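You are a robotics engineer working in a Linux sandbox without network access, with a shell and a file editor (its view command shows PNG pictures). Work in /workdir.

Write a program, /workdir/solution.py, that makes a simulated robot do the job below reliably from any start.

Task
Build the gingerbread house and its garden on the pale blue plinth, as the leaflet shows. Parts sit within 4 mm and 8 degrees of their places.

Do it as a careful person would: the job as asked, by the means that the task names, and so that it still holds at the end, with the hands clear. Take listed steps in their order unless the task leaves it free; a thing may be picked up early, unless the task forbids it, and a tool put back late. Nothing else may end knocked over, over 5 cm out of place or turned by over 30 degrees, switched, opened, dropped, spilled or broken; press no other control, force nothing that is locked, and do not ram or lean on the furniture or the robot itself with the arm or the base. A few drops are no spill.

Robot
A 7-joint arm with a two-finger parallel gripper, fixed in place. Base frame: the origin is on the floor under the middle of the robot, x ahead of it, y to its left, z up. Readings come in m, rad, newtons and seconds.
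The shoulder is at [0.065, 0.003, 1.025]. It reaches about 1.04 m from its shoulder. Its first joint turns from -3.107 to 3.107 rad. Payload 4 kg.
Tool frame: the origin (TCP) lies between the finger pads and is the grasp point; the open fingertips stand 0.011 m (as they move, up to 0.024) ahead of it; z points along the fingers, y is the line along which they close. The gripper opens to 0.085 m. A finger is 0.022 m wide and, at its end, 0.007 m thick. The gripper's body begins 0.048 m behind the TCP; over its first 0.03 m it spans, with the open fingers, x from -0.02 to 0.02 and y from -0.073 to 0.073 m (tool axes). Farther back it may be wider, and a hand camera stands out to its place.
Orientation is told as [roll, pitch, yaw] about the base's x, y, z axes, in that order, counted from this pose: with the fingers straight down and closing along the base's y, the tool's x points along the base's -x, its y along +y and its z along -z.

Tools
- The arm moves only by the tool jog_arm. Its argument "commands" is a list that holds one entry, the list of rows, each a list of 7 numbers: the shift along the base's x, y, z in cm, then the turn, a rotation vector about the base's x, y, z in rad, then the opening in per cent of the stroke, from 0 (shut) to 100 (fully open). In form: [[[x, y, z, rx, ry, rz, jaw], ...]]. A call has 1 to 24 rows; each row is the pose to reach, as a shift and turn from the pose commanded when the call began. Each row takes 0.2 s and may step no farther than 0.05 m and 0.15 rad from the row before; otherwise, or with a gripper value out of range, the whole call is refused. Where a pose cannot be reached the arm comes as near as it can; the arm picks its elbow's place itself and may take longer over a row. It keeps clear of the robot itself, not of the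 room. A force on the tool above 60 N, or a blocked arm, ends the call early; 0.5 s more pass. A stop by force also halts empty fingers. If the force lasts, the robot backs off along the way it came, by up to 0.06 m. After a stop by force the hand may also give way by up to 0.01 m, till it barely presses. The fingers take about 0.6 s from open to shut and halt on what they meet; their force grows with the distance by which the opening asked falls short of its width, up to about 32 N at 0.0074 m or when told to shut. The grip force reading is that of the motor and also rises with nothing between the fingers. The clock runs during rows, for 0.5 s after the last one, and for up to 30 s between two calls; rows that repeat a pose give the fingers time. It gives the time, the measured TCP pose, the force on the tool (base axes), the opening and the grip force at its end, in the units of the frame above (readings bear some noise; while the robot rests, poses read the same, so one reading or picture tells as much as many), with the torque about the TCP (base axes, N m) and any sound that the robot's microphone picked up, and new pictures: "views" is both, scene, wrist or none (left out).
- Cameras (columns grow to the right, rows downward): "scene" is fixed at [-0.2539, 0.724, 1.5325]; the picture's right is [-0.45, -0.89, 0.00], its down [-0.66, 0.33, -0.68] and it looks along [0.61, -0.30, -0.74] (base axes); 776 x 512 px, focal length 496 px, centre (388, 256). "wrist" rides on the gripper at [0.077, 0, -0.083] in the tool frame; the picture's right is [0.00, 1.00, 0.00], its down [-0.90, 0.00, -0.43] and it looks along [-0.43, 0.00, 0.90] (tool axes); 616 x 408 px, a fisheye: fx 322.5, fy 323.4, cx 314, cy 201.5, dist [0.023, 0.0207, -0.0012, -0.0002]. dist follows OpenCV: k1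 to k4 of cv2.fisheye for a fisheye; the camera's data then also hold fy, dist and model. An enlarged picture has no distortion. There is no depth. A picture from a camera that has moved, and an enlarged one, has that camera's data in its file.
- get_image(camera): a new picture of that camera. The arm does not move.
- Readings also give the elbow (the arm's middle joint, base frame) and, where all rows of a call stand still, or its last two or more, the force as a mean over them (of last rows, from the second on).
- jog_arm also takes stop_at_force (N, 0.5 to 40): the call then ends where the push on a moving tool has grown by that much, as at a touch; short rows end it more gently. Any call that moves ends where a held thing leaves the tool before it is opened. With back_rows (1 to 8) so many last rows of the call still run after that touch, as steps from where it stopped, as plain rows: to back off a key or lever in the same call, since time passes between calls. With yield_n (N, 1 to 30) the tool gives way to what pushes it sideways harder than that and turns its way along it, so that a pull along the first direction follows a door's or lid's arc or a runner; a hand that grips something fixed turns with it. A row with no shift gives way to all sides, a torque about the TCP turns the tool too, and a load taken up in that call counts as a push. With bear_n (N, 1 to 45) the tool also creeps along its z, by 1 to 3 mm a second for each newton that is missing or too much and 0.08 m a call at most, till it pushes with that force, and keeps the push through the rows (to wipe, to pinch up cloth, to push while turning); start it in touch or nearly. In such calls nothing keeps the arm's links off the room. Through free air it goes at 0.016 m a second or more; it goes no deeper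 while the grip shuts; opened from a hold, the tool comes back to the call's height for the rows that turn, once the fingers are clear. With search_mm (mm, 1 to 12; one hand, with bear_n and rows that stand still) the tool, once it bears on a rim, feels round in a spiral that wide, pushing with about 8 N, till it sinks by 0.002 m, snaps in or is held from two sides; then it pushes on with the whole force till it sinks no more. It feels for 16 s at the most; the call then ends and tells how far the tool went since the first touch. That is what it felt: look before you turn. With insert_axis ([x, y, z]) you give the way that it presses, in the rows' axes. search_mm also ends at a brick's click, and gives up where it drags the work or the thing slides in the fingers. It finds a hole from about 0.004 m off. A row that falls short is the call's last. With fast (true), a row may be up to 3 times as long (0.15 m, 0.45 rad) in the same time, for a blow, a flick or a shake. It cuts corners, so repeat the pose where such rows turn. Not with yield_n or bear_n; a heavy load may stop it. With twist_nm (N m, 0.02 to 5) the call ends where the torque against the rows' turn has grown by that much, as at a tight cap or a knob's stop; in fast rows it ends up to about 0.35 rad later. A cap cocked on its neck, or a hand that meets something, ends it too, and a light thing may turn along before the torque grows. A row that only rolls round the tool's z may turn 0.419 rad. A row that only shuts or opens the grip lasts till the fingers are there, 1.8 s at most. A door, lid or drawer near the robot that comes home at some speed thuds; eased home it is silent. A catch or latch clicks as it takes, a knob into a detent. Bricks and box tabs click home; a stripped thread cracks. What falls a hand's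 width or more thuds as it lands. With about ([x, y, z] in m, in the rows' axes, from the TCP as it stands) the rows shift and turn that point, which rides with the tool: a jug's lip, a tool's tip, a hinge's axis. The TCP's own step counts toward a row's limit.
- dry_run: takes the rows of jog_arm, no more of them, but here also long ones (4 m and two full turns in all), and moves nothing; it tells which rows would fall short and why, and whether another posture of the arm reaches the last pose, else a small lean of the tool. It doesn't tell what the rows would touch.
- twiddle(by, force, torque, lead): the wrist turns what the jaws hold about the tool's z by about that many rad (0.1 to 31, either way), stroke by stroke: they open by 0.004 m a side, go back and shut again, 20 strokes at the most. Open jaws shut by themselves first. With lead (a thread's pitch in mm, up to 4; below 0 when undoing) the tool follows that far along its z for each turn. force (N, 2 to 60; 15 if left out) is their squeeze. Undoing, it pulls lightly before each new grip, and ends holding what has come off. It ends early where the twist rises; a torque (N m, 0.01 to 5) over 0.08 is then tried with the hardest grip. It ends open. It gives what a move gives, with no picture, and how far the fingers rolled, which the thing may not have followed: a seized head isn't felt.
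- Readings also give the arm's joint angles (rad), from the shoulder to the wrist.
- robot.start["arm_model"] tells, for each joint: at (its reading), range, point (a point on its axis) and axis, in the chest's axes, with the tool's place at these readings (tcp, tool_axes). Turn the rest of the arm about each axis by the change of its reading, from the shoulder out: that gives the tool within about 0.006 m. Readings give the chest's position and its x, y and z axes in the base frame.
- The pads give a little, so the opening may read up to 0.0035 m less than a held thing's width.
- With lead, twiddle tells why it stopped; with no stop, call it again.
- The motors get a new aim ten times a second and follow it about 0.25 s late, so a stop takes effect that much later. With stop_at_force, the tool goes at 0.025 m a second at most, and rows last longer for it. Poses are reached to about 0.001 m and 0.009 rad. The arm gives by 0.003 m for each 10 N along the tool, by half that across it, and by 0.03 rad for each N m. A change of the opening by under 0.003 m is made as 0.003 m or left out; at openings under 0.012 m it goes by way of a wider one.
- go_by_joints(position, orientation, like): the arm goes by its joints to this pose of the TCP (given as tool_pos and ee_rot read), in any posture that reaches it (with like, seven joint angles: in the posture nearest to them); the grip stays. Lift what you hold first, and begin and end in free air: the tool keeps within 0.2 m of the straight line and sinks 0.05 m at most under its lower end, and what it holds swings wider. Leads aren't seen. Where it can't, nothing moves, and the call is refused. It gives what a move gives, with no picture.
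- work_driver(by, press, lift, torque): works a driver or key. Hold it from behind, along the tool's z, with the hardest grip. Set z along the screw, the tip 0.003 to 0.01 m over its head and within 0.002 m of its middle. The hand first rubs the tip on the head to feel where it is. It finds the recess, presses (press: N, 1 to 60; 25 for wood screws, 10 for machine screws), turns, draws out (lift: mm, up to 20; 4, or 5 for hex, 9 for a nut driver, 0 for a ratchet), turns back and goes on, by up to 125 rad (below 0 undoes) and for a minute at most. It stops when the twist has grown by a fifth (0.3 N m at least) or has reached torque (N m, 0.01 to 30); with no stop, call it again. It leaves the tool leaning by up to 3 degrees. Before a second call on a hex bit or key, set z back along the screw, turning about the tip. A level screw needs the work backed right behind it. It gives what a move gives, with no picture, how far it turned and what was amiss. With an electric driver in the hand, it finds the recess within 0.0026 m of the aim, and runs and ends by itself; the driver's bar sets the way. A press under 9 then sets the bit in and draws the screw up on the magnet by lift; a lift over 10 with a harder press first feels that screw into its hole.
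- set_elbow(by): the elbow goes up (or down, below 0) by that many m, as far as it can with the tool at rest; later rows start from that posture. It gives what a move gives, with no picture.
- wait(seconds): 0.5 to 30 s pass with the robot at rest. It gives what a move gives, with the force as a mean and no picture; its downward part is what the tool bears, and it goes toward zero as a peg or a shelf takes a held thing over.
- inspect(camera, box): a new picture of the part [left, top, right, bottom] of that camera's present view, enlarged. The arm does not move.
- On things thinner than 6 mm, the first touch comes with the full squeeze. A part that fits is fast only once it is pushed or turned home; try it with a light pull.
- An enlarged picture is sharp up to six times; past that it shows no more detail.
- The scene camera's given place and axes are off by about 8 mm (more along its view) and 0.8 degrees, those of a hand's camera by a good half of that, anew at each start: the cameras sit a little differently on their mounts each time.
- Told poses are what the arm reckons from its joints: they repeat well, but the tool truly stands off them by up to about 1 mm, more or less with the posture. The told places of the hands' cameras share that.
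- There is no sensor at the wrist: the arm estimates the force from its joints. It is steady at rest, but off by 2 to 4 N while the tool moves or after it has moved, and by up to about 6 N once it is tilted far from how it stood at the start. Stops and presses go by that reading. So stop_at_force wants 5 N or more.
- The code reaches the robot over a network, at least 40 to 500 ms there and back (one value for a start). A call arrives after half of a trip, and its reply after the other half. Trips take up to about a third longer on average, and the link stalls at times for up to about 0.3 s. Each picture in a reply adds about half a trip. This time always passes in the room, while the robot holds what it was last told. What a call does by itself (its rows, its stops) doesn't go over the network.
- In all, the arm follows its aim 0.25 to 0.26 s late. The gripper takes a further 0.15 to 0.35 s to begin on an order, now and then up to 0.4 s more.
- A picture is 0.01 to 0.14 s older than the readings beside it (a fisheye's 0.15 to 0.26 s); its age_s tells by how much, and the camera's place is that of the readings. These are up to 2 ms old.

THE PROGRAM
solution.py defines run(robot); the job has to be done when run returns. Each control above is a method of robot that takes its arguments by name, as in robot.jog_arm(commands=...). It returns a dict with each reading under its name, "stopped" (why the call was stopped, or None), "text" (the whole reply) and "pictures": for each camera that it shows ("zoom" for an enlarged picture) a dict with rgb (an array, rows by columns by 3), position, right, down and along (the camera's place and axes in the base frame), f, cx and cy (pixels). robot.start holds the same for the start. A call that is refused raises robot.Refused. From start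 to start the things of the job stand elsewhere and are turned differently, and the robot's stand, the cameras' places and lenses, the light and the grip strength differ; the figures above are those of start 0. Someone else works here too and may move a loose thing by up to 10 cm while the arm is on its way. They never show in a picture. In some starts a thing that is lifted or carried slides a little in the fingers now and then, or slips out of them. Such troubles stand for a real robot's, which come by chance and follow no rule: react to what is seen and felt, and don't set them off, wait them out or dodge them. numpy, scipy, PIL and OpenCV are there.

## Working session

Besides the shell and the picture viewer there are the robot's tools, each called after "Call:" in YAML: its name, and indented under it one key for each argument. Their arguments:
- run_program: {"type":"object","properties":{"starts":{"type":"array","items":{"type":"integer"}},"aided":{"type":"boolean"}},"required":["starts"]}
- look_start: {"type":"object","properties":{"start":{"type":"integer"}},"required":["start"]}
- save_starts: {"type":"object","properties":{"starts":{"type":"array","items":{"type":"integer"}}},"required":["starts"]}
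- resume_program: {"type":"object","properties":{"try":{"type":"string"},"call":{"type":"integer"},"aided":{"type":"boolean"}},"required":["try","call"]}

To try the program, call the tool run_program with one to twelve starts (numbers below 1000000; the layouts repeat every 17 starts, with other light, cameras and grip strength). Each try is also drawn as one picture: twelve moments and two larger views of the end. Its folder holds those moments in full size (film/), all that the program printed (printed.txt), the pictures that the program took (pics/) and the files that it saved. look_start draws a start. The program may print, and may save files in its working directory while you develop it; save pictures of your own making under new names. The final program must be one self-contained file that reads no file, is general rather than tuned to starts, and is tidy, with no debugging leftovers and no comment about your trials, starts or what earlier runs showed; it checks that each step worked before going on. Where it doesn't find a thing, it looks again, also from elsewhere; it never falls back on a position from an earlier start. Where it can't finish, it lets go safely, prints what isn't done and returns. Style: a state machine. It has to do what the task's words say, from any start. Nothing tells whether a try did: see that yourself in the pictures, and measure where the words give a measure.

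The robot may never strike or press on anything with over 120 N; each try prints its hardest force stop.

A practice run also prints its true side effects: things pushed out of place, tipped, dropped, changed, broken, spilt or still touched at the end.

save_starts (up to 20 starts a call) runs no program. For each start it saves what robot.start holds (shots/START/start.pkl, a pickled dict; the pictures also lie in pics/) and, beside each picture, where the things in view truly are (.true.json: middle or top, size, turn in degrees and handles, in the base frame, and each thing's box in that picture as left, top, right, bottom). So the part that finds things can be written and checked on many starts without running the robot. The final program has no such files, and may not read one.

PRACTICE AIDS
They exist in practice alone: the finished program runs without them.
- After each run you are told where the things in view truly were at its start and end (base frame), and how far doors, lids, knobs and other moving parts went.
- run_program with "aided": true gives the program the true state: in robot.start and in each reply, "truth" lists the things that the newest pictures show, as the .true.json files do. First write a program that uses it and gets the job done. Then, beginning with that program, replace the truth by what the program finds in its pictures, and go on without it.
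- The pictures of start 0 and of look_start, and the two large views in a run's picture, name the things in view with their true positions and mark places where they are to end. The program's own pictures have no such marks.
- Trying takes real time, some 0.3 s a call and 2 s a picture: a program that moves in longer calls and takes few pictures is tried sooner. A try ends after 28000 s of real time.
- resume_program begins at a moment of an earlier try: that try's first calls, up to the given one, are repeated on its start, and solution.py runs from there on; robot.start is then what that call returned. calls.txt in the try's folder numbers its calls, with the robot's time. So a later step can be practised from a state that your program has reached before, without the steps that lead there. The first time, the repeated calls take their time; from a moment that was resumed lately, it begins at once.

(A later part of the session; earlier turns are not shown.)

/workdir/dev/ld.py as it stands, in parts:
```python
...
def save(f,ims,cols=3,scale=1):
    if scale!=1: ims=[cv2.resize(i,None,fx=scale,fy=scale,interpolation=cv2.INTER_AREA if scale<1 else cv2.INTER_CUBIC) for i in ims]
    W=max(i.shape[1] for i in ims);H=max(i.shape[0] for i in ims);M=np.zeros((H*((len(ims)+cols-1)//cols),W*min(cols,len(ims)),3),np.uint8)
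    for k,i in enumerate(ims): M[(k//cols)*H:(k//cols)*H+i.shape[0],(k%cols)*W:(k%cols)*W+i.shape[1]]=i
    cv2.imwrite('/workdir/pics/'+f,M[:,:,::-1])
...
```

Call:
run_program:
  starts: [150,151,154,155,156,157,158,159,160,162,163,164]
  aided: false

```text
start 150: the program ran to its end; ended at 1534 s after 956 calls; force stops 0; side effects: none; picture: runs/053_start150/film.png
truly, at the start (base frame, m): candy stick middle [0.39, 0.5, 0.76], turned -90.0 degrees; window gable middle [0.6, 0.355, 0.781], turned -90.0 degrees; side wall middle [0.6, 0.48, 0.762], turned -90.0 degrees; side wall middle [0.555, 0.48, 0.762], turned -90.0 degrees; chocolate chimney middle [0.416, -0.1, 0.745], turned -85.0 degrees; door gable middle [0.555, 0.355, 0.781], turned -90.0 degrees; dark tree half middle [0.51, 0.49, 0.76], turned -90.0 degrees; dark tree half middle [0.51, 0.405, 0.76], turned -90.0 degrees; biscuit door middle [0.51, 0.32, 0.755], turned -90.0 degrees; gingerbread figure middle [0.465, 0.32, 0.763], turned -90.0 degrees; wafer fence middle [0.465, 0.49, 0.749], turned -90.0 degrees; wafer fence middle [0.465, 0.405, 0.749], turned -90.0 degrees; light tree half middle [0.38, -0.08, 0.759], turned -90.0 degrees; roof panel middle [0.55, -0.09, 0.736], turned -90.0 degrees; gumdrop middle [0.639, 0.545, 0.734], turned 82.0 degrees; light tree half middle [0.38, -0.165, 0.759], turned -90.0 degrees
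truly, at the end (base frame, m): candy stick middle [0.414, 0.15, 0.761], turned -135.0 degrees; window gable middle [0.576, 0.12, 0.782], turned -90.0 degrees; side wall middle [0.53, 0.166, 0.763], turned 0.0 degrees; side wall middle [0.53, 0.074, 0.763], turned 180.0 degrees; chocolate chimney middle [0.562, 0.12, 0.851], turned -90.0 degrees; door gable middle [0.484, 0.12, 0.782], turned -90.0 degrees; dark tree half middle [0.54, 0.226, 0.761], turned 90.0 degrees; dark tree half middle [0.54, 0.014, 0.761], turned -90.0 degrees; biscuit door middle [0.46, 0.102, 0.756], turned -179.0 degrees; gingerbread figure middle [0.46, 0.195, 0.764], turned -90.0 degrees; wafer fence middle [0.414, 0.195, 0.75], turned 90.0 degrees; wafer fence middle [0.414, 0.045, 0.75], turned -90.0 degrees; light tree half middle [0.54, 0.226, 0.775], turned -179.0 degrees; roof panel middle [0.53, 0.154, 0.824], turned -90.0 degrees; gumdrop middle [0.458, 0.05, 0.744], turned -175.0 degrees; light tree half middle [0.54, 0.014, 0.775], turned 0.0 degrees
the house and its garden are built

start 151: the program ran to its end; ended at 1513 s after 867 calls; force stops 0; side effects: none; picture: runs/053_start151/film.png
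truly, at the start (base frame, m): candy stick middle [0.028, 0.523, 0.76], turned -45.0 degrees; window gable middle [0.279, 0.569, 0.781], turned -45.0 degrees; side wall middle [0.191, 0.658, 0.762], turned -45.0 degrees; side wall middle [0.159, 0.626, 0.762], turned -45.0 degrees; chocolate chimney middle [0.366, 0.118, 0.745], turned 145.0 degrees; door gable middle [0.247, 0.537, 0.781], turned -45.0 degrees; dark tree half middle [0.12, 0.601, 0.76], turned -45.0 degrees; dark tree half middle [0.18, 0.541, 0.76], turned -45.0 degrees; biscuit door middle [0.24, 0.481, 0.755], turned -45.0 degrees; gingerbread figure middle [0.209, 0.449, 0.763], turned -45.0 degrees; wafer fence middle [0.088, 0.569, 0.749], turned -45.0 degrees; wafer fence middle [0.148, 0.509, 0.749], turned -45.0 degrees; light tree half middle [0.431, 0.106, 0.759], turned -45.0 degrees; roof panel middle [0.543, 0.209, 0.736], turned 138.0 degrees; gumdrop middle [0.107, 0.501, 0.74], turned -131.0 degrees; light tree half middle [0.491, 0.046, 0.759], turned -45.0 degrees
truly, at the end (base frame, m): candy stick middle [0.293, 0.293, 0.761], turned -150.0 degrees; window gable middle [0.428, 0.386, 0.782], turned -45.0 degrees; side wall middle [0.363, 0.387, 0.763], turned 45.0 degrees; side wall middle [0.429, 0.321, 0.763], turned 45.0 degrees; chocolate chimney middle [0.419, 0.376, 0.851], turned 135.0 degrees; door gable middle [0.364, 0.321, 0.782], turned -45.0 degrees; dark tree half middle [0.328, 0.436, 0.761], turned 135.0 degrees; dark tree half middle [0.478, 0.286, 0.761], turned -45.0 degrees; biscuit door middle [0.359, 0.291, 0.756], turned 45.0 degrees; gingerbread figure middle [0.293, 0.357, 0.764], turned -45.0 degrees; wafer fence middle [0.261, 0.324, 0.75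], turned 135.0 degrees; wafer fence middle [0.367, 0.219, 0.75], turned -45.0 degrees; light tree half middle [0.328, 0.436, 0.775], turned 45.0 degrees; roof panel middle [0.42, 0.33, 0.824], turned -45.0 degrees; gumdrop middle [0.394, 0.253, 0.744], turned -91.0 degrees; light tree half middle [0.478, 0.286, 0.775], turned 45.0 degrees
the house and its garden are built

start 154: the program ran to its end; ended at 1512 s after 910 calls; force stops 0; side effects: none; picture: runs/053_start154/film.png
truly, at the start (base frame, m): candy stick middle [0.064, 0.629, 0.76], turned -45.0 degrees; window gable middle [0.315, 0.675, 0.781], turned -45.0 degrees; side wall middle [0.226, 0.764, 0.762], turned -45.0 degrees; side wall middle [0.194, 0.732, 0.762], turned -45.0 degrees; chocolate chimney middle [0.677, 0.149, 0.745], turned 77.0 degrees; door gable middle [0.283, 0.643, 0.781], turned -45.0 degrees; dark tree half middle [0.156, 0.707, 0.76], turned -45.0 degrees; dark tree half middle [0.216, 0.647, 0.76], turned -45.0 degrees; biscuit door middle [0.276, 0.587, 0.755], turned -45.0 degrees; gingerbread figure middle [0.244, 0.555, 0.763], turned -45.0 degrees; wafer fence middle [0.124, 0.675, 0.749], turned -45.0 degrees; wafer fence middle [0.184, 0.615, 0.749], turned -45.0 degrees; light tree half middle [0.467, 0.212, 0.759], turned -45.0 degrees; roof panel middle [0.594, 0.325, 0.736], turned -45.0 degrees; gumdrop middle [0.025, 0.728, 0.734], turned 155.0 degrees; light tree half middle [0.527, 0.152, 0.759], turned -45.0 degrees
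truly, at the end (base frame, m): candy stick middle [0.329, 0.399, 0.761], turned -105.0 degrees; window gable middle [0.464, 0.492, 0.782], turned -45.0 degrees; side wall middle [0.399, 0.493, 0.763], turned -135.0 degrees; side wall middle [0.464, 0.427, 0.763], turned -135.0 degrees; chocolate chimney middle [0.454, 0.482, 0.851], turned -45.0 degrees; door gable middle [0.399, 0.427, 0.782], turned -45.0 degrees; dark tree half middle [0.363, 0.542, 0.761], turned 135.0 degrees; dark tree half middle [0.514, 0.392, 0.761], turned -45.0 degrees; biscuit door middle [0.395, 0.397, 0.756], turned -135.0 degrees; gingerbread figure middle [0.329, 0.463, 0.764], turned -45.0 degrees; wafer fence middle [0.297, 0.431, 0.75], turned -45.0 degrees; wafer fence middle [0.402, 0.325, 0.75], turned -45.0 degrees; light tree half middle [0.364, 0.542, 0.775], turned -135.0 degrees; roof panel middle [0.455, 0.436, 0.824], turned -45.0 degrees; gumdrop middle [0.43, 0.359, 0.744], turned 123.0 degrees; light tree half middle [0.514, 0.392, 0.775], turned 46.0 degrees
the house and its garden are built

start 155: the program ran to its end; ended at 1282 s after 911 calls; force stops 0; side effects: none; picture: runs/053_start155/film.png
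truly, at the start (base frame, m): candy stick middle [0.028, 0.665, 0.76], turned -45.0 degrees; window gable middle [0.279, 0.711, 0.781], turned -45.0 degrees; side wall middle [0.191, 0.799, 0.762], turned -45.0 degrees; side wall middle [0.159, 0.767, 0.762], turned -45.0 degrees; chocolate chimney middle [0.547, 0.238, 0.745], turned 53.0 degrees; door gable middle [0.248, 0.679, 0.781], turned -45.0 degrees; dark tree half middle [0.12, 0.742, 0.76], turned -45.0 degrees; dark tree half middle [0.18, 0.682, 0.76], turned -45.0 degrees; biscuit door middle [0.241, 0.622, 0.755], turned -45.0 degrees; gingerbread figure middle [0.209, 0.59, 0.763], turned -45.0 degrees; wafer fence middle [0.089, 0.711, 0.749], turned -45.0 degrees; wafer fence middle [0.149, 0.651, 0.749], turned -45.0 degrees; light tree half middle [0.431, 0.247, 0.759], turned -45.0 degrees; roof panel middle [0.603, 0.382, 0.736], turned 126.0 degrees; gumdrop middle [0.042, 0.698, 0.74], turned 160.0 degrees; light tree half middle [0.491, 0.187, 0.759], turned -45.0 degrees
truly, at the end (base frame, m): candy stick middle [0.293, 0.434, 0.761], turned 60.0 degrees; window gable middle [0.429, 0.527, 0.782], turned -45.0 degrees; side wall middle [0.364, 0.528, 0.763], turned -135.0 degrees; side wall middle [0.429, 0.462, 0.763], turned -135.0 degrees; chocolate chimney middle [0.419, 0.517, 0.851], turned -45.0 degrees; door gable middle [0.364, 0.462, 0.782], turned -45.0 degrees; dark tree half middle [0.328, 0.577, 0.761], turned 135.0 degrees; dark tree half middle [0.478, 0.427, 0.761], turned -45.0 degrees; biscuit door middle [0.359, 0.433, 0.756], turned -135.0 degrees; gingerbread figure middle [0.294, 0.499, 0.764], turned -45.0 degrees; wafer fence middle [0.261, 0.466, 0.75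], turned -45.0 degrees; wafer fence middle [0.367, 0.36, 0.75], turned -45.0 degrees; light tree half middle [0.328, 0.577, 0.775], turned 46.0 degrees; roof panel middle [0.373, 0.519, 0.824], turned 135.0 degrees; gumdrop middle [0.395, 0.395, 0.744], turned -170.0 degrees; light tree half middle [0.478, 0.427, 0.775], turned 45.0 degrees
the house and its garden are built

start 156: the program ran to its end; ended at 1241 s after 894 calls; force stops 0; side effects: none; picture: runs/053_start156/film.png
truly, at the start (base frame, m): candy stick middle [0.028, 0.523, 0.76], turned -45.0 degrees; window gable middle [0.279, 0.569, 0.781], turned -45.0 degrees; side wall middle [0.191, 0.658, 0.762], turned -45.0 degrees; side wall middle [0.159, 0.626, 0.762], turned -45.0 degrees; chocolate chimney middle [0.472, 0.015, 0.745], turned 126.0 degrees; door gable middle [0.248, 0.537, 0.781], turned -45.0 degrees; dark tree half middle [0.12, 0.601, 0.76], turned -45.0 degrees; dark tree half middle [0.18, 0.541, 0.76], turned -45.0 degrees; biscuit door middle [0.241, 0.481, 0.755], turned -45.0 degrees; gingerbread figure middle [0.209, 0.449, 0.763], turned -45.0 degrees; wafer fence middle [0.089, 0.569, 0.749], turned -45.0 degrees; wafer fence middle [0.149, 0.509, 0.749], turned -45.0 degrees; light tree half middle [0.431, 0.106, 0.759], turned -45.0 degrees; roof panel middle [0.622, 0.181, 0.736], turned -136.0 degrees; gumdrop middle [0.272, 0.756, 0.734], turned 160.0 degrees; light tree half middle [0.491, 0.046, 0.759], turned -45.0 degrees
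truly, at the end (base frame, m): candy stick middle [0.293, 0.293, 0.761], turned -59.0 degrees; window gable middle [0.429, 0.386, 0.782], turned -45.0 degrees; side wall middle [0.364, 0.386, 0.763], turned 45.0 degrees; side wall middle [0.429, 0.321, 0.763], turned 45.0 degrees; chocolate chimney middle [0.419, 0.376, 0.851], turned -45.0 degrees; door gable middle [0.363, 0.321, 0.782], turned -45.0 degrees; dark tree half middle [0.328, 0.435, 0.761], turned 135.0 degrees; dark tree half middle [0.478, 0.285, 0.761], turned -45.0 degrees; biscuit door middle [0.359, 0.291, 0.756], turned -134.0 degrees; gingerbread figure middle [0.294, 0.357, 0.764], turned -45.0 degrees; wafer fence middle [0.261, 0.324, 0.75], turned -45.0 degrees; wafer fence middle [0.367, 0.219, 0.75], turned -45.0 degrees; light tree half middle [0.328, 0.435, 0.775], turned 46.0 degrees; roof panel middle [0.42, 0.33, 0.824], turned -45.0 degrees; gumdrop middle [0.395, 0.254, 0.744], turned -8.0 degrees; light tree half middle [0.478, 0.286, 0.775], turned 45.0 degrees
the house and its garden are built

start 157: the program ran to its end; ended at 1427 s after 873 calls; force stops 0; side effects: none; picture: runs/053_start157/film.png
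truly, at the start (base frame, m): candy stick middle [-0.007, 0.629, 0.76], turned -45.0 degrees; window gable middle [0.244, 0.675, 0.781], turned -45.0 degrees; side wall middle [0.156, 0.764, 0.762], turned -45.0 degrees; side wall middle [0.124, 0.732, 0.762], turned -45.0 degrees; chocolate chimney middle [0.339, 0.199, 0.742], turned 54.0 degrees; door gable middle [0.212, 0.643, 0.781], turned -45.0 degrees; dark tree half middle [0.085, 0.707, 0.76], turned -45.0 degrees; dark tree half middle [0.145, 0.647, 0.76], turned -45.0 degrees; biscuit door middle [0.205, 0.587, 0.755], turned -45.0 degrees; gingerbread figure middle [0.173, 0.555, 0.763], turned -45.0 degrees; wafer fence middle [0.053, 0.675, 0.749], turned -45.0 degrees; wafer fence middle [0.113, 0.615, 0.749], turned -45.0 degrees; light tree half middle [0.396, 0.212, 0.759], turned -45.0 degrees; roof panel middle [0.57, 0.322, 0.736], turned -46.0 degrees; gumdrop middle [0.033, 0.774, 0.734], turned 28.0 degrees; light tree half middle [0.456, 0.152, 0.759], turned -45.0 degrees
truly, at the end (base frame, m): candy stick middle [0.258, 0.399, 0.761], turned -15.0 degrees; window gable middle [0.393, 0.492, 0.782], turned -45.0 degrees; side wall middle [0.394, 0.427, 0.763], turned -135.0 degrees; chocolate chimney middle [0.383, 0.482, 0.851], turned 135.0 degrees; door gable middle [0.328, 0.427, 0.782], turned -45.0 degrees; dark tree half middle [0.293, 0.541, 0.761], turned 135.0 degrees; dark tree half middle [0.443, 0.392, 0.761], turned 135.0 degrees; biscuit door middle [0.324, 0.397, 0.756], turned 45.0 degrees; gingerbread figure middle [0.259, 0.463, 0.764], turned -45.0 degrees; wafer fence middle [0.226, 0.431, 0.75], turned -45.0 degrees; wafer fence middle [0.332, 0.325, 0.75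], turned -45.0 degrees; light tree half middle [0.293, 0.541, 0.775], turned 45.0 degrees; roof panel middle [0.338, 0.484, 0.824], turned -45.0 degrees; gumdrop middle [0.36, 0.36, 0.744], turned 30.0 degrees; light tree half middle [0.443, 0.392, 0.775], turned -135.0 degrees; roof panel middle [0.384, 0.435, 0.824], turned -45.0 degrees
the house and its garden are built

start 158: the program ran to its end; ended at 1276 s after 920 calls; force stops 0; side effects: none; picture: runs/053_start158/film.png
truly, at the start (base frame, m): candy stick middle [0.39, 0.5, 0.76], turned -90.0 degrees; window gable middle [0.6, 0.355, 0.781], turned -90.0 degrees; side wall middle [0.6, 0.48, 0.762], turned -90.0 degrees; side wall middle [0.555, 0.48, 0.762], turned -90.0 degrees; chocolate chimney middle [0.526, -0.209, 0.745], turned 86.0 degrees; door gable middle [0.555, 0.355, 0.781], turned -90.0 degrees; dark tree half middle [0.51, 0.49, 0.76], turned -90.0 degrees; dark tree half middle [0.51, 0.405, 0.76], turned -90.0 degrees; biscuit door middle [0.51, 0.32, 0.755], turned -90.0 degrees; gingerbread figure middle [0.465, 0.32, 0.763], turned -90.0 degrees; wafer fence middle [0.465, 0.49, 0.749], turned -90.0 degrees; wafer fence middle [0.465, 0.405, 0.749], turned -90.0 degrees; light tree half middle [0.38, -0.08, 0.759], turned -90.0 degrees; roof panel middle [0.642, -0.103, 0.734], turned -2.0 degrees; gumdrop middle [0.424, 0.424, 0.74], turned -13.0 degrees; light tree half middle [0.38, -0.165, 0.759], turned -90.0 degrees
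truly, at the end (base frame, m): candy stick middle [0.414, 0.15, 0.761], turned -120.0 degrees; window gable middle [0.576, 0.12, 0.782], turned -90.0 degrees; side wall middle [0.53, 0.074, 0.763], turned 180.0 degrees; chocolate chimney middle [0.562, 0.12, 0.851], turned 90.0 degrees; door gable middle [0.484, 0.12, 0.782], turned -90.0 degrees; dark tree half middle [0.54, 0.226, 0.761], turned 90.0 degrees; dark tree half middle [0.54, 0.014, 0.761], turned -90.0 degrees; biscuit door middle [0.46, 0.102, 0.756], turned 180.0 degrees; gingerbread figure middle [0.46, 0.195, 0.764], turned -90.0 degrees; wafer fence middle [0.414, 0.195, 0.75], turned 90.0 degrees; wafer fence middle [0.414, 0.045, 0.75], turned -90.0 degrees; light tree half middle [0.54, 0.226, 0.775], turned 0.0 degrees; roof panel middle [0.53, 0.086, 0.824], turned -90.0 degrees; gumdrop middle [0.458, 0.05, 0.744], turned -144.0 degrees; light tree half middle [0.54, 0.014, 0.775], turned 0.0 degrees; roof panel middle [0.53, 0.154, 0.824], turned -90.0 degrees
the house and its garden are built

start 159: the program ran to its end; ended at 1397 s after 994 calls; force stops 0; side effects: none; picture: runs/053_start159/film.png
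truly, at the start (base frame, m): candy stick middle [0.099, 0.523, 0.76], turned -45.0 degrees; window gable middle [0.35, 0.569, 0.781], turned -45.0 degrees; side wall middle [0.262, 0.658, 0.762], turned -45.0 degrees; side wall middle [0.23, 0.626, 0.762], turned -45.0 degrees; chocolate chimney middle [0.648, -0.098, 0.731], turned 30.0 degrees; door gable middle [0.318, 0.537, 0.781], turned -45.0 degrees; dark tree half middle [0.191, 0.601, 0.76], turned -45.0 degrees; dark tree half middle [0.251, 0.541, 0.76], turned -45.0 degrees; biscuit door middle [0.311, 0.481, 0.755], turned -45.0 degrees; gingerbread figure middle [0.279, 0.449, 0.763], turned -45.0 degrees; wafer fence middle [0.159, 0.569, 0.749], turned -45.0 degrees; wafer fence middle [0.219, 0.509, 0.749], turned -45.0 degrees; light tree half middle [0.502, 0.106, 0.759], turned -45.0 degrees; roof panel middle [0.629, 0.219, 0.736], turned -45.0 degrees; gumdrop middle [0.011, 0.641, 0.734], turned -163.0 degrees; light tree half middle [0.562, 0.046, 0.759], turned -45.0 degrees
truly, at the end (base frame, m): candy stick middle [0.364, 0.293, 0.761], turned 105.0 degrees; window gable middle [0.499, 0.386, 0.782], turned -45.0 degrees; side wall middle [0.434, 0.387, 0.763], turned -135.0 degrees; side wall middle [0.499, 0.321, 0.763], turned 45.0 degrees; chocolate chimney middle [0.49, 0.377, 0.851], turned 135.0 degrees; door gable middle [0.434, 0.321, 0.782], turned -45.0 degrees; dark tree half middle [0.399, 0.436, 0.761], turned 135.0 degrees; dark tree half middle [0.549, 0.286, 0.761], turned -45.0 degrees; biscuit door middle [0.43, 0.292, 0.756], turned -134.0 degrees; gingerbread figure middle [0.364, 0.357, 0.764], turned -45.0 degrees; wafer fence middle [0.332, 0.325, 0.75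], turned -45.0 degrees; wafer fence middle [0.438, 0.219, 0.75], turned -45.0 degrees; light tree half middle [0.399, 0.436, 0.775], turned 46.0 degrees; roof panel middle [0.443, 0.377, 0.824], turned 135.0 degrees; gumdrop middle [0.466, 0.253, 0.744], turned -168.0 degrees; light tree half middle [0.549, 0.286, 0.775], turned -134.0 degrees
the ridge roll has left the fingers
the chimney has left the fingers
the house and its garden are built

start 160: the program ran to its end; ended at 1738 s after 996 calls; force stops 0; side effects: none; picture: runs/053_start160/film.png
truly, at the start (base frame, m): candy stick middle [0.028, 0.665, 0.76], turned -45.0 degrees; window gable middle [0.279, 0.711, 0.781], turned -45.0 degrees; side wall middle [0.191, 0.799, 0.762], turned -45.0 degrees; side wall middle [0.159, 0.767, 0.762], turned -45.0 degrees; chocolate chimney middle [0.543, 0.099, 0.745], turned -82.0 degrees; door gable middle [0.248, 0.679, 0.781], turned -45.0 degrees; dark tree half middle [0.12, 0.742, 0.76], turned -45.0 degrees; dark tree half middle [0.18, 0.682, 0.76], turned -45.0 degrees; biscuit door middle [0.241, 0.622, 0.755], turned -45.0 degrees; gingerbread figure middle [0.209, 0.59, 0.763], turned -45.0 degrees; wafer fence middle [0.089, 0.711, 0.749], turned -45.0 degrees; wafer fence middle [0.149, 0.651, 0.749], turned -45.0 degrees; light tree half middle [0.431, 0.247, 0.759], turned -45.0 degrees; roof panel middle [0.691, 0.333, 0.736], turned 156.0 degrees; gumdrop middle [0.014, 0.786, 0.734], turned -112.0 degrees; light tree half middle [0.491, 0.187, 0.759], turned -45.0 degrees
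truly, at the end (base frame, m): candy stick middle [0.293, 0.435, 0.761], turned 122.0 degrees; window gable middle [0.429, 0.527, 0.782], turned -45.0 degrees; side wall middle [0.364, 0.528, 0.763], turned -135.0 degrees; side wall middle [0.429, 0.462, 0.763], turned -135.0 degrees; chocolate chimney middle [0.419, 0.517, 0.851], turned -45.0 degrees; door gable middle [0.364, 0.462, 0.782], turned -45.0 degrees; dark tree half middle [0.328, 0.577, 0.761], turned 135.0 degrees; dark tree half middle [0.478, 0.427, 0.761], turned -45.0 degrees; biscuit door middle [0.36, 0.433, 0.756], turned -135.0 degrees; gingerbread figure middle [0.294, 0.499, 0.764], turned -45.0 degrees; wafer fence middle [0.261, 0.466, 0.75], turned 135.0 degrees; wafer fence middle [0.367, 0.36, 0.75], turned 135.0 degrees; light tree half middle [0.329, 0.577, 0.775], turned -134.0 degrees; roof panel middle [0.373, 0.519, 0.824], turned 135.0 degrees; gumdrop middle [0.395, 0.395, 0.744], turned -141.0 degrees; light tree half middle [0.478, 0.427, 0.775], turned 45.0 degrees
the right roof panel has left the fingers
the house and its garden are built

start 162: the program ran to its end; ended at 1559 s after 974 calls; force stops 0; side effects: none; picture: runs/053_start162/film.png
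truly, at the start (base frame, m): candy stick middle [0.064, 0.488, 0.76], turned -45.0 degrees; window gable middle [0.315, 0.534, 0.781], turned -45.0 degrees; side wall middle [0.226, 0.622, 0.762], turned -45.0 degrees; side wall middle [0.195, 0.59, 0.762], turned -45.0 degrees; chocolate chimney middle [0.749, 0.147, 0.742], turned -97.0 degrees; door gable middle [0.283, 0.502, 0.781], turned -45.0 degrees; dark tree half middle [0.156, 0.566, 0.76], turned -45.0 degrees; dark tree half middle [0.216, 0.506, 0.76], turned -45.0 degrees; biscuit door middle [0.276, 0.445, 0.755], turned -45.0 degrees; gingerbread figure middle [0.244, 0.414, 0.763], turned -45.0 degrees; wafer fence middle [0.124, 0.534, 0.749], turned -45.0 degrees; wafer fence middle [0.184, 0.474, 0.749], turned -45.0 degrees; light tree half middle [0.467, 0.071, 0.759], turned -45.0 degrees; roof panel middle [0.658, 0.192, 0.736], turned -50.0 degrees; gumdrop middle [0.279, 0.639, 0.734], turned -15.0 degrees; light tree half middle [0.527, 0.01, 0.759], turned -45.0 degrees
truly, at the end (base frame, m): candy stick middle [0.328, 0.258, 0.761], turned -90.0 degrees; window gable middle [0.464, 0.351, 0.782], turned -45.0 degrees; side wall middle [0.399, 0.351, 0.763], turned -135.0 degrees; side wall middle [0.464, 0.285, 0.763], turned -135.0 degrees; chocolate chimney middle [0.454, 0.341, 0.851], turned -45.0 degrees; door gable middle [0.399, 0.286, 0.782], turned -45.0 degrees; dark tree half middle [0.363, 0.4, 0.761], turned -45.0 degrees; dark tree half middle [0.514, 0.25, 0.761], turned 135.0 degrees; biscuit door middle [0.395, 0.256, 0.756], turned -135.0 degrees; gingerbread figure middle [0.329, 0.322, 0.764], turned -45.0 degrees; wafer fence middle [0.297, 0.289, 0.75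], turned -45.0 degrees; wafer fence middle [0.402, 0.183, 0.75], turned -45.0 degrees; light tree half middle [0.363, 0.4, 0.775], turned -135.0 degrees; roof panel middle [0.408, 0.342, 0.824], turned 135.0 degrees; gumdrop middle [0.43, 0.218, 0.744], turned 13.0 degrees; light tree half middle [0.513, 0.25, 0.775], turned 46.0 degrees
the house and its garden are built

start 163: the program ran to its end; ended at 4063 s after 2386 calls; force stops 0; side effects: none; picture: runs/053_start163/film.png
truly, at the start (base frame, m): candy stick middle [0.064, 0.559, 0.76], turned -45.0 degrees; window gable middle [0.315, 0.605, 0.781], turned -45.0 degrees; side wall middle [0.226, 0.693, 0.762], turned -45.0 degrees; side wall middle [0.195, 0.661, 0.762], turned -45.0 degrees; chocolate chimney middle [0.711, 0.112, 0.745], turned -48.0 degrees; door gable middle [0.283, 0.573, 0.781], turned -45.0 degrees; dark tree half middle [0.156, 0.636, 0.76], turned -45.0 degrees; dark tree half middle [0.216, 0.576, 0.76], turned -45.0 degrees; biscuit door middle [0.276, 0.516, 0.755], turned -45.0 degrees; gingerbread figure middle [0.244, 0.484, 0.763], turned -45.0 degrees; wafer fence middle [0.124, 0.605, 0.749], turned -45.0 degrees; wafer fence middle [0.184, 0.544, 0.749], turned -45.0 degrees; light tree half middle [0.467, 0.141, 0.759], turned -45.0 degrees; roof panel middle [0.346, 0.179, 0.735], turned 45.0 degrees; gumdrop middle [0.004, 0.553, 0.74], turned -11.0 degrees; light tree half middle [0.527, 0.081, 0.759], turned -45.0 degrees
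truly, at the end (base frame, m): candy stick middle [0.328, 0.328, 0.761], turned 180.0 degrees; window gable middle [0.465, 0.423, 0.783], turned -45.0 degrees; side wall middle [0.399, 0.422, 0.763], turned -135.0 degrees; side wall middle [0.464, 0.356, 0.763], turned 45.0 degrees; chocolate chimney middle [0.454, 0.411, 0.851], turned 135.0 degrees; door gable middle [0.399, 0.356, 0.782], turned -45.0 degrees; dark tree half middle [0.364, 0.471, 0.761], turned 135.0 degrees; dark tree half middle [0.513, 0.321, 0.761], turned -45.0 degrees; biscuit door middle [0.395, 0.327, 0.756], turned -136.0 degrees; gingerbread figure middle [0.329, 0.392, 0.764], turned -45.0 degrees; wafer fence middle [0.296, 0.36, 0.75], turned 135.0 degrees; wafer fence middle [0.403, 0.254, 0.75], turned 135.0 degrees; light tree half middle [0.364, 0.471, 0.775], turned 45.0 degrees; roof panel middle [0.407, 0.412, 0.824], turned 135.0 degrees; gumdrop middle [0.43, 0.289, 0.744], turned 89.0 degrees; light tree half middle [0.514, 0.321, 0.775], turned 45.0 degrees
the house and its garden are built

start 164: the program ran to its end; ended at 1666 s after 911 calls; force stops 0; side effects: none; picture: runs/053_start164/film.png
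truly, at the start (base frame, m): candy stick middle [0.099, 0.523, 0.76], turned -45.0 degrees; window gable middle [0.35, 0.569, 0.781], turned -45.0 degrees; side wall middle [0.262, 0.658, 0.762], turned -45.0 degrees; side wall middle [0.23, 0.626, 0.762], turned -45.0 degrees; chocolate chimney middle [0.738, 0.051, 0.745], turned 53.0 degrees; door gable middle [0.318, 0.537, 0.781], turned -45.0 degrees; dark tree half middle [0.191, 0.601, 0.76], turned -45.0 degrees; dark tree half middle [0.251, 0.541, 0.76], turned -45.0 degrees; biscuit door middle [0.311, 0.481, 0.755], turned -45.0 degrees; gingerbread figure middle [0.279, 0.449, 0.763], turned -45.0 degrees; wafer fence middle [0.159, 0.569, 0.749], turned -45.0 degrees; wafer fence middle [0.219, 0.509, 0.749], turned -45.0 degrees; light tree half middle [0.502, 0.106, 0.759], turned -45.0 degrees; roof panel middle [0.619, 0.191, 0.736], turned -62.0 degrees; gumdrop middle [0.079, 0.676, 0.734], turned 139.0 degrees; light tree half middle [0.562, 0.046, 0.759], turned -45.0 degrees
truly, at the end (base frame, m): candy stick middle [0.364, 0.293, 0.761], turned -120.0 degrees; window gable middle [0.5, 0.386, 0.782], turned -45.0 degrees; side wall middle [0.434, 0.387, 0.763], turned -135.0 degrees; side wall middle [0.5, 0.321, 0.763], turned 45.0 degrees; chocolate chimney middle [0.489, 0.376, 0.851], turned -45.0 degrees; door gable middle [0.434, 0.321, 0.782], turned -45.0 degrees; dark tree half middle [0.399, 0.435, 0.761], turned 135.0 degrees; dark tree half middle [0.549, 0.285, 0.761], turned -46.0 degrees; biscuit door middle [0.43, 0.291, 0.756], turned 45.0 degrees; gingerbread figure middle [0.364, 0.357, 0.764], turned -45.0 degrees; wafer fence middle [0.332, 0.325, 0.75], turned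 -45.0 degrees; wafer fence middle [0.438, 0.219, 0.75], turned -45.0 degrees; light tree half middle [0.399, 0.435, 0.775], turned 45.0 degrees; roof panel middle [0.443, 0.378, 0.824], turned -45.0 degrees; gumdrop middle [0.465, 0.253, 0.744], turned 48.0 degrees; light tree half middle [0.549, 0.285, 0.775], turned -134.0 degrees
the house and its garden are built
```

```bash
cd /workdir && ls runs/053_start163 runs/053_start163/film && ls runs/053_start163/pics | wc -l && python -c "
from PIL import Image
im=Image.open('runs/053_start163/film.png');print(im.size)"; cat runs/053_start163/printed.txt
```

```text
runs/053_start163:
calls.txt
film
film.png
pics
printed.txt
solution.py

runs/053_start163/film:
00_0s.png
01_109s.png
02_172s.png
03_389s.png
04_749s.png
05_1028s.png
06_1412s.png
07_1738s.png
08_2373s.png
09_3242s.png
10_3611s.png
11_4063s.png
1454
(1280, 1000)
the house and its garden are built
```

View /workdir/runs/053_start163/film.png

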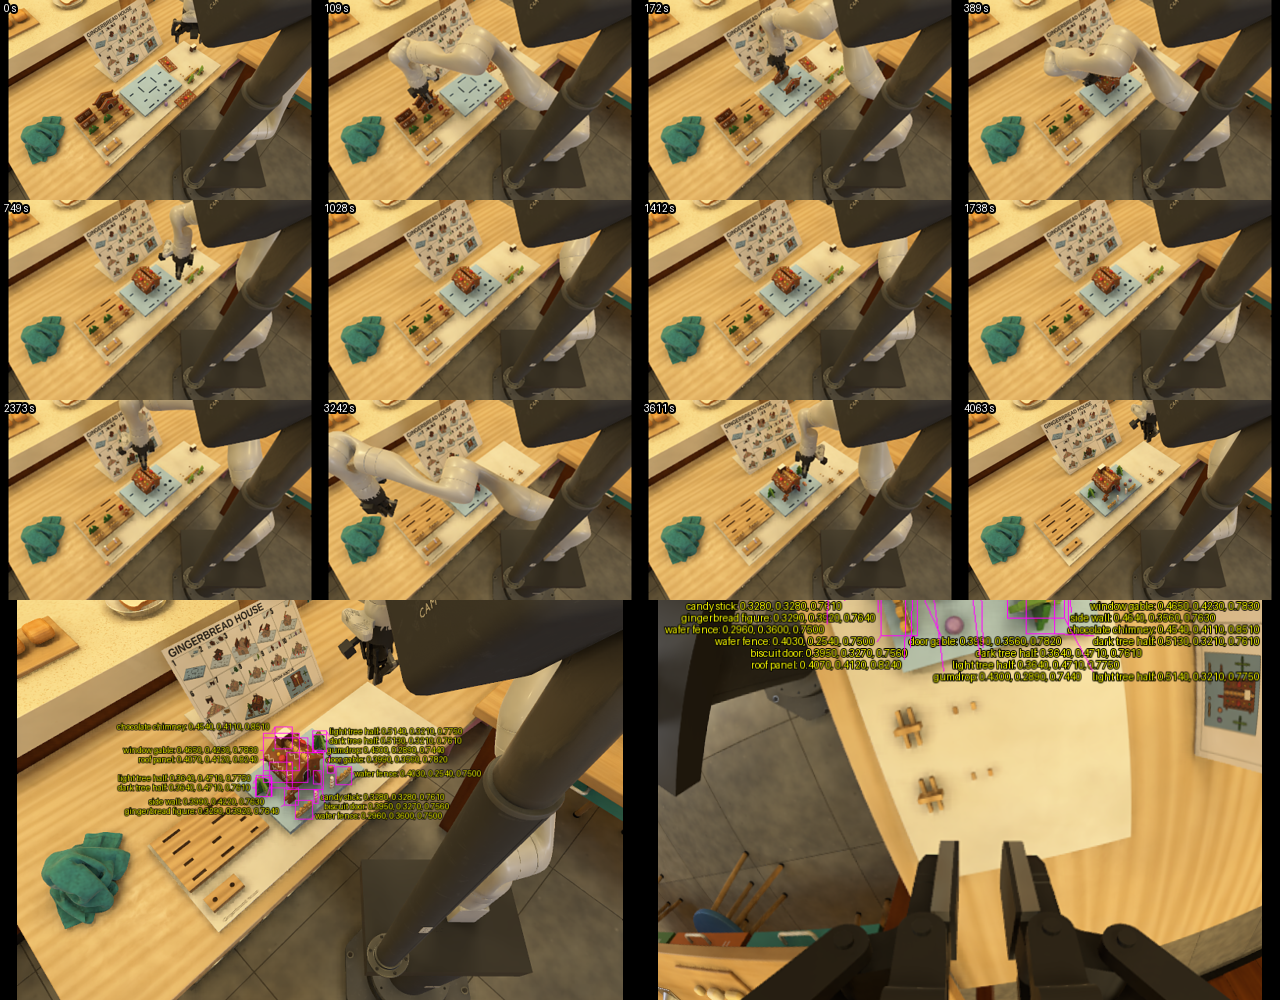

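```bash
cd /workdir/runs/053_start163 && ls pics | sed -n '1,6p;300,306p' && awk '{print $4}' calls.txt | sort | uniq -c && awk '$2>560 && $2<2500 && ($4=="inspect"||$4=="get_image"){printf "%s:%s:%s ",$1,$2,substr($4,1,1)}' calls.txt | cut -c1-6000
```

```text
000_scene.json
000_scene.png
000_wrist.json
000_wrist.png
001_scene.json
001_scene.png
1401_wrist.png
1405_zoom.json
1405_zoom.png
1410_zoom.json
1410_zoom.png
1415_zoom.json
1415_zoom.png
    390 get_image
      1 go_by_joints
    335 inspect
   1403 jog_arm
    257 set_elbow
349:566.8:g 353:572.7:g 357:579.2:g 360:583.7:g 363:587.6:g 368:597.1:g 372:602.4:g 376:608.8:g 379:612.8:g 384:622.4:g 388:627.9:g 392:637.3:g 397:652.2:i 401:660.4:i 404:664.4:g 408:672.6:g 412:679.4:g 416:685.2:g 419:689.7:g 422:693.6:g 427:703.8:g 430:707.5:g 434:714.0:g 438:718.9:g 443:728.1:g 447:732.8:g 451:742.2:g 456:756.1:i 460:762.8:i 464:768.1:g 468:776.7:g 472:783.6:g 476:790.0:g 479:794.5:g 482:798.0:g 487:807.5:g 491:812.0:g 496:821.2:g 500:825.9:g 504:832.7:g 508:837.2:g 512:847.8:g 517:861.2:i 521:868.6:i 524:873.2:i 529:882.7:i 532:886.5:g 536:893.9:g 541:906.6:g 545:913.0:g 549:922.8:g 552:926.3:g 557:935.9:g 560:939.7:g 565:949.3:g 569:954.7:g 574:964.2:g 578:968.7:g 582:974.4:g 587:990.9:i 591:998.0:i 595:1003.2:g 599:1011.5:g 602:1017.0:g 606:1024.0:g 611:1034.8:g 614:1038.6:g 619:1048.2:g 622:1051.9:g 626:1059.0:g 630:1063.8:g 635:1073.0:g 639:1079.5:g 643:1085.0:g 646:1092.3:i 651:1101.8:i 654:1105.6:i 658:1112.5:i 662:1147.1:i 666:1155.3:i 670:1161.0:g 674:1167.7:g 679:1180.5:g 682:1190.3:g 687:1200.3:g 690:1204.6:g 694:1211.4:g 698:1216.3:g 703:1225.6:g 707:1230.3:g 711:1237.0:g 715:1242.4:g 720:1253.2:g 723:1261.9:i 728:1273.5:i 732:1277.7:g 736:1285.9:g 740:1292.6:g 744:1303.2:g 749:1312.6:g 752:1316.9:g 756:1323.8:g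 759:1327.7:g 764:1337.3:g 768:1342.0:g 772:1348.8:g 776:1354.1:g 781:1365.1:g 786:1379.1:i 790:1386.1:i 794:1391.1:g 798:1399.3:g 802:1406.2:g 805:1411.5:g 809:1419.7:g 812:1423.5:g 816:1430.0:g 819:1434.3:g 824:1443.7:g 828:1448.8:g 832:1455.3:g 836:1460.2:g 840:1469.5:g 845:1486.5:i 849:1493.3:i 853:1498.3:i 857:1506.5:i 860:1510.3:g 864:1517.0:g 869:1529.3:g 872:1534.7:g 876:1543.3:g 879:1546.9:g 883:1553.7:g 887:1558.4:g 891:1566.6:g 894:1570.5:g 898:1577.4:g 902:1582.4:g 907:1593.9:g 911:1603.3:i 914:1608.8:i 917:1612.5:g 921:1619.3:g 926:1632.2:g 931:1644.5:g 936:1656.0:g 939:1659.7:g 944:1669.9:g 947:1673.7:g 952:1683.2:g 955:1686.9:g 960:1696.5:g 964:1701.3:g 968:1710.7:g 973:1726.4:i 977:1734.6:i 980:1738.8:g 985:1748.0:g 989:1755.2:g 992:1760.8:g 995:1765.3:g 998:1769.2:g 1003:1779.0:g 1007:1784.2:g 1011:1791.2:g 1015:1795.7:g 1020:1804.8:g 1024:1809.3:g 1028:1818.7:g 1033:1835.2:i 1037:1842.0:i 1041:1847.4:i 1046:1857.1:i 1049:1861.1:g 1053:1869.4:g 1057:1875.6:g 1061:1882.1:g 1064:1886.6:g 1067:1890.5:g 1072:1900.5:g 1075:1904.2:g 1079:1911.1:g 1083:1915.7:g 1088:1925.0:g 1092:1929.7:g 1096:1935.6:g 1101:1950.2:i 1105:1958.4:i 1108:1962.3:g 1112:1970.5:g 1116:1977.5:g 1119:1982.9:g 1122:1987.4:g 1125:1991.3:g 1130:2001.1:g 1134:2006.3:g 1138:2013.3:g 1142:2018.2:g 1147:2027.8:g 1151:2033.2:g 1155:2039.1:g 1158:2049.8:i 1162:2056.7:i 1165:2090.3:i 1169:2098.6:i 1173:2105.9:g 1177:2117.1:g 1181:2122.4:g 1185:2132.1:g 1188:2137.0:g 1192:2142.7:g 1195:2148.2:g 1198:2152.5:g 1203:2162.4:g 1207:2167.1:g 1211:2174.4:g 1214:2177.8:g 1218:2187.2:g 1223:2202.4:i 1227:2209.7:i 1230:2213.5:g 1234:2221.7:g 1238:2229.3:g 1242:2236.1:g 1246:2244.5:g 1249:2248.8:g 1252:2254.3:g 1255:2258.2:g 1260:2268.1:g 1263:2271.8:g 1267:2278.5:g 1271:2283.8:g 1276:2294.6:g 1281:2308.2:i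 1285:2315.2:i 1289:2320.5:g 1294:2330.1:g 1298:2337.2:g 1301:2342.6:g 1305:2350.8:g 1308:2355.1:g 1312:2361.6:g 1315:2365.5:g 1320:2375.1:g 1323:2378.9:g 1327:2385.7:g 1331:2390.6:g 1336:2401.4:g 1340:2411.4:i 1345:2421.0:i 1350:2445.0:i 1353:2449.2:i 1361:2463.5:g 1362:2463.9:i 1363:2464.2:i 1367:2469.1:g 1368:2469.5:i 1369:2469.8:i 1373:2474.9:g 1374:2475.3:i 1375:2475.6:i 1379:2481.6:i 1380:2481.9:i 1383:2486.9:g 1388:2496.5:g 
```

```bash
cd /workdir/runs/053_start163 && awk '$2>440 && $2<570 && ($4=="inspect"||$4=="get_image"){printf "%s:%s:%s ",$1,$2,substr($4,1,1)}' calls.txt; echo; python - <<'E'
from PIL import Image, ImageDraw
import glob
def mont(ids,out,w=426,h=283,cols=4):
    rows=(len(ids)+cols-1)//cols
    M=Image.new('RGB',(w*cols,h*rows))
    for k,i in enumerate(ids):
        f=sorted(glob.glob(f'pics/{i:03d}_*.png'))
        if not f: print('none',i); continue
        im=Image.open(f[0]).convert('RGB'); im.thumbnail((w,h))
        ImageDraw.Draw(im).text((3,3),f[0][5:],fill=(255,0,0))
        M.paste(im,((k%cols)*w,(k//cols)*h))
    M.save(out)
mont([349,353,357,360,397,401,456,460,517,521,524,529,587,591,646,651,654,658,1340,1345],'/workdir/pics/m.png',w=400,h=266,cols=4)
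E
```

```text
274:442.9:g 275:443.3:i 276:443.6:i 280:448.8:g 281:449.1:i 282:449.4:i 286:455.4:g 287:455.8:i 288:456.1:i 292:462.8:i 293:463.1:i 296:468.2:g 301:477.8:g 304:481.5:g 309:491.2:g 312:494.9:g 317:504.6:g 320:508.3:g 325:517.9:g 329:523.9:g 333:533.3:g 338:546.7:i 342:554.9:i 345:558.6:g 349:566.8:g 
none 349
none 353
none 357
none 360
none 397
none 456
none 517
none 521
none 524
none 529
none 646
none 651
none 658
```

View /workdir/pics/m.png

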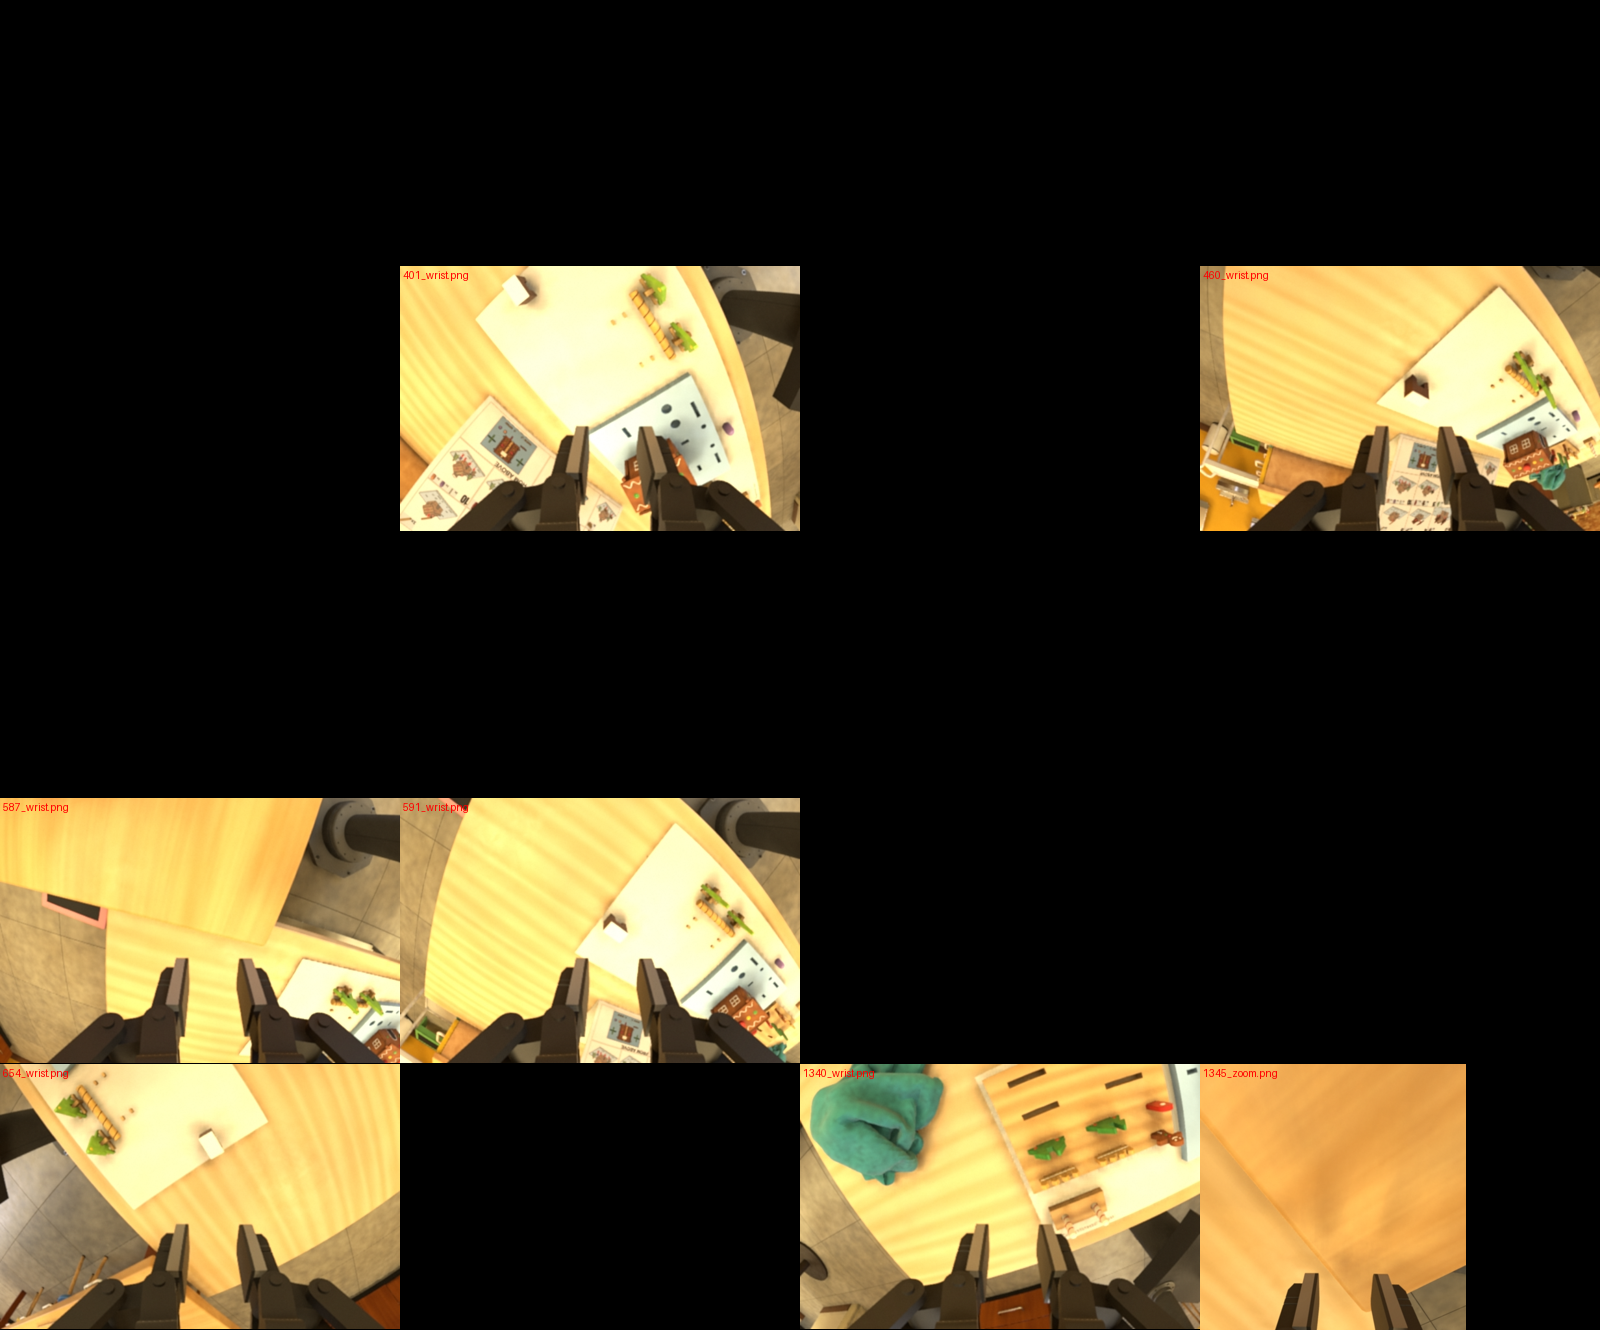

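```bash
cd /workdir && cat > dev/ends.py <<'E'
"""ends.py RUNPREFIX : the review pictures of each run, cropped round the house"""
import sys, glob, os
from PIL import Image, ImageDraw
runs = sorted(glob.glob(f'/workdir/runs/{sys.argv[1]}*'))
W, H = 400, 330
M = Image.new('RGB', (W * 4, H * ((2 * len(runs) + 3) // 4)))
for k, d in enumerate(runs):
    fs = sorted(glob.glob(d + '/pics/*_wrist.png'), key=lambda f: int(os.path.basename(f).split('_')[0]))
    for j, f in enumerate((fs[-6], fs[-3])):
        im = Image.open(f).convert('RGB').crop((130, 10, 490, 307)).resize((W, H), Image.LANCZOS)
        ImageDraw.Draw(im).text((3, 3), os.path.basename(d), fill=(255, 0, 255))
        n = 2 * k + j
        M.paste(im, ((n % 4) * W, (n // 4) * H))
M.save('/workdir/pics/m.png')
E
python dev/ends.py 053
```

```text
(no output)
```

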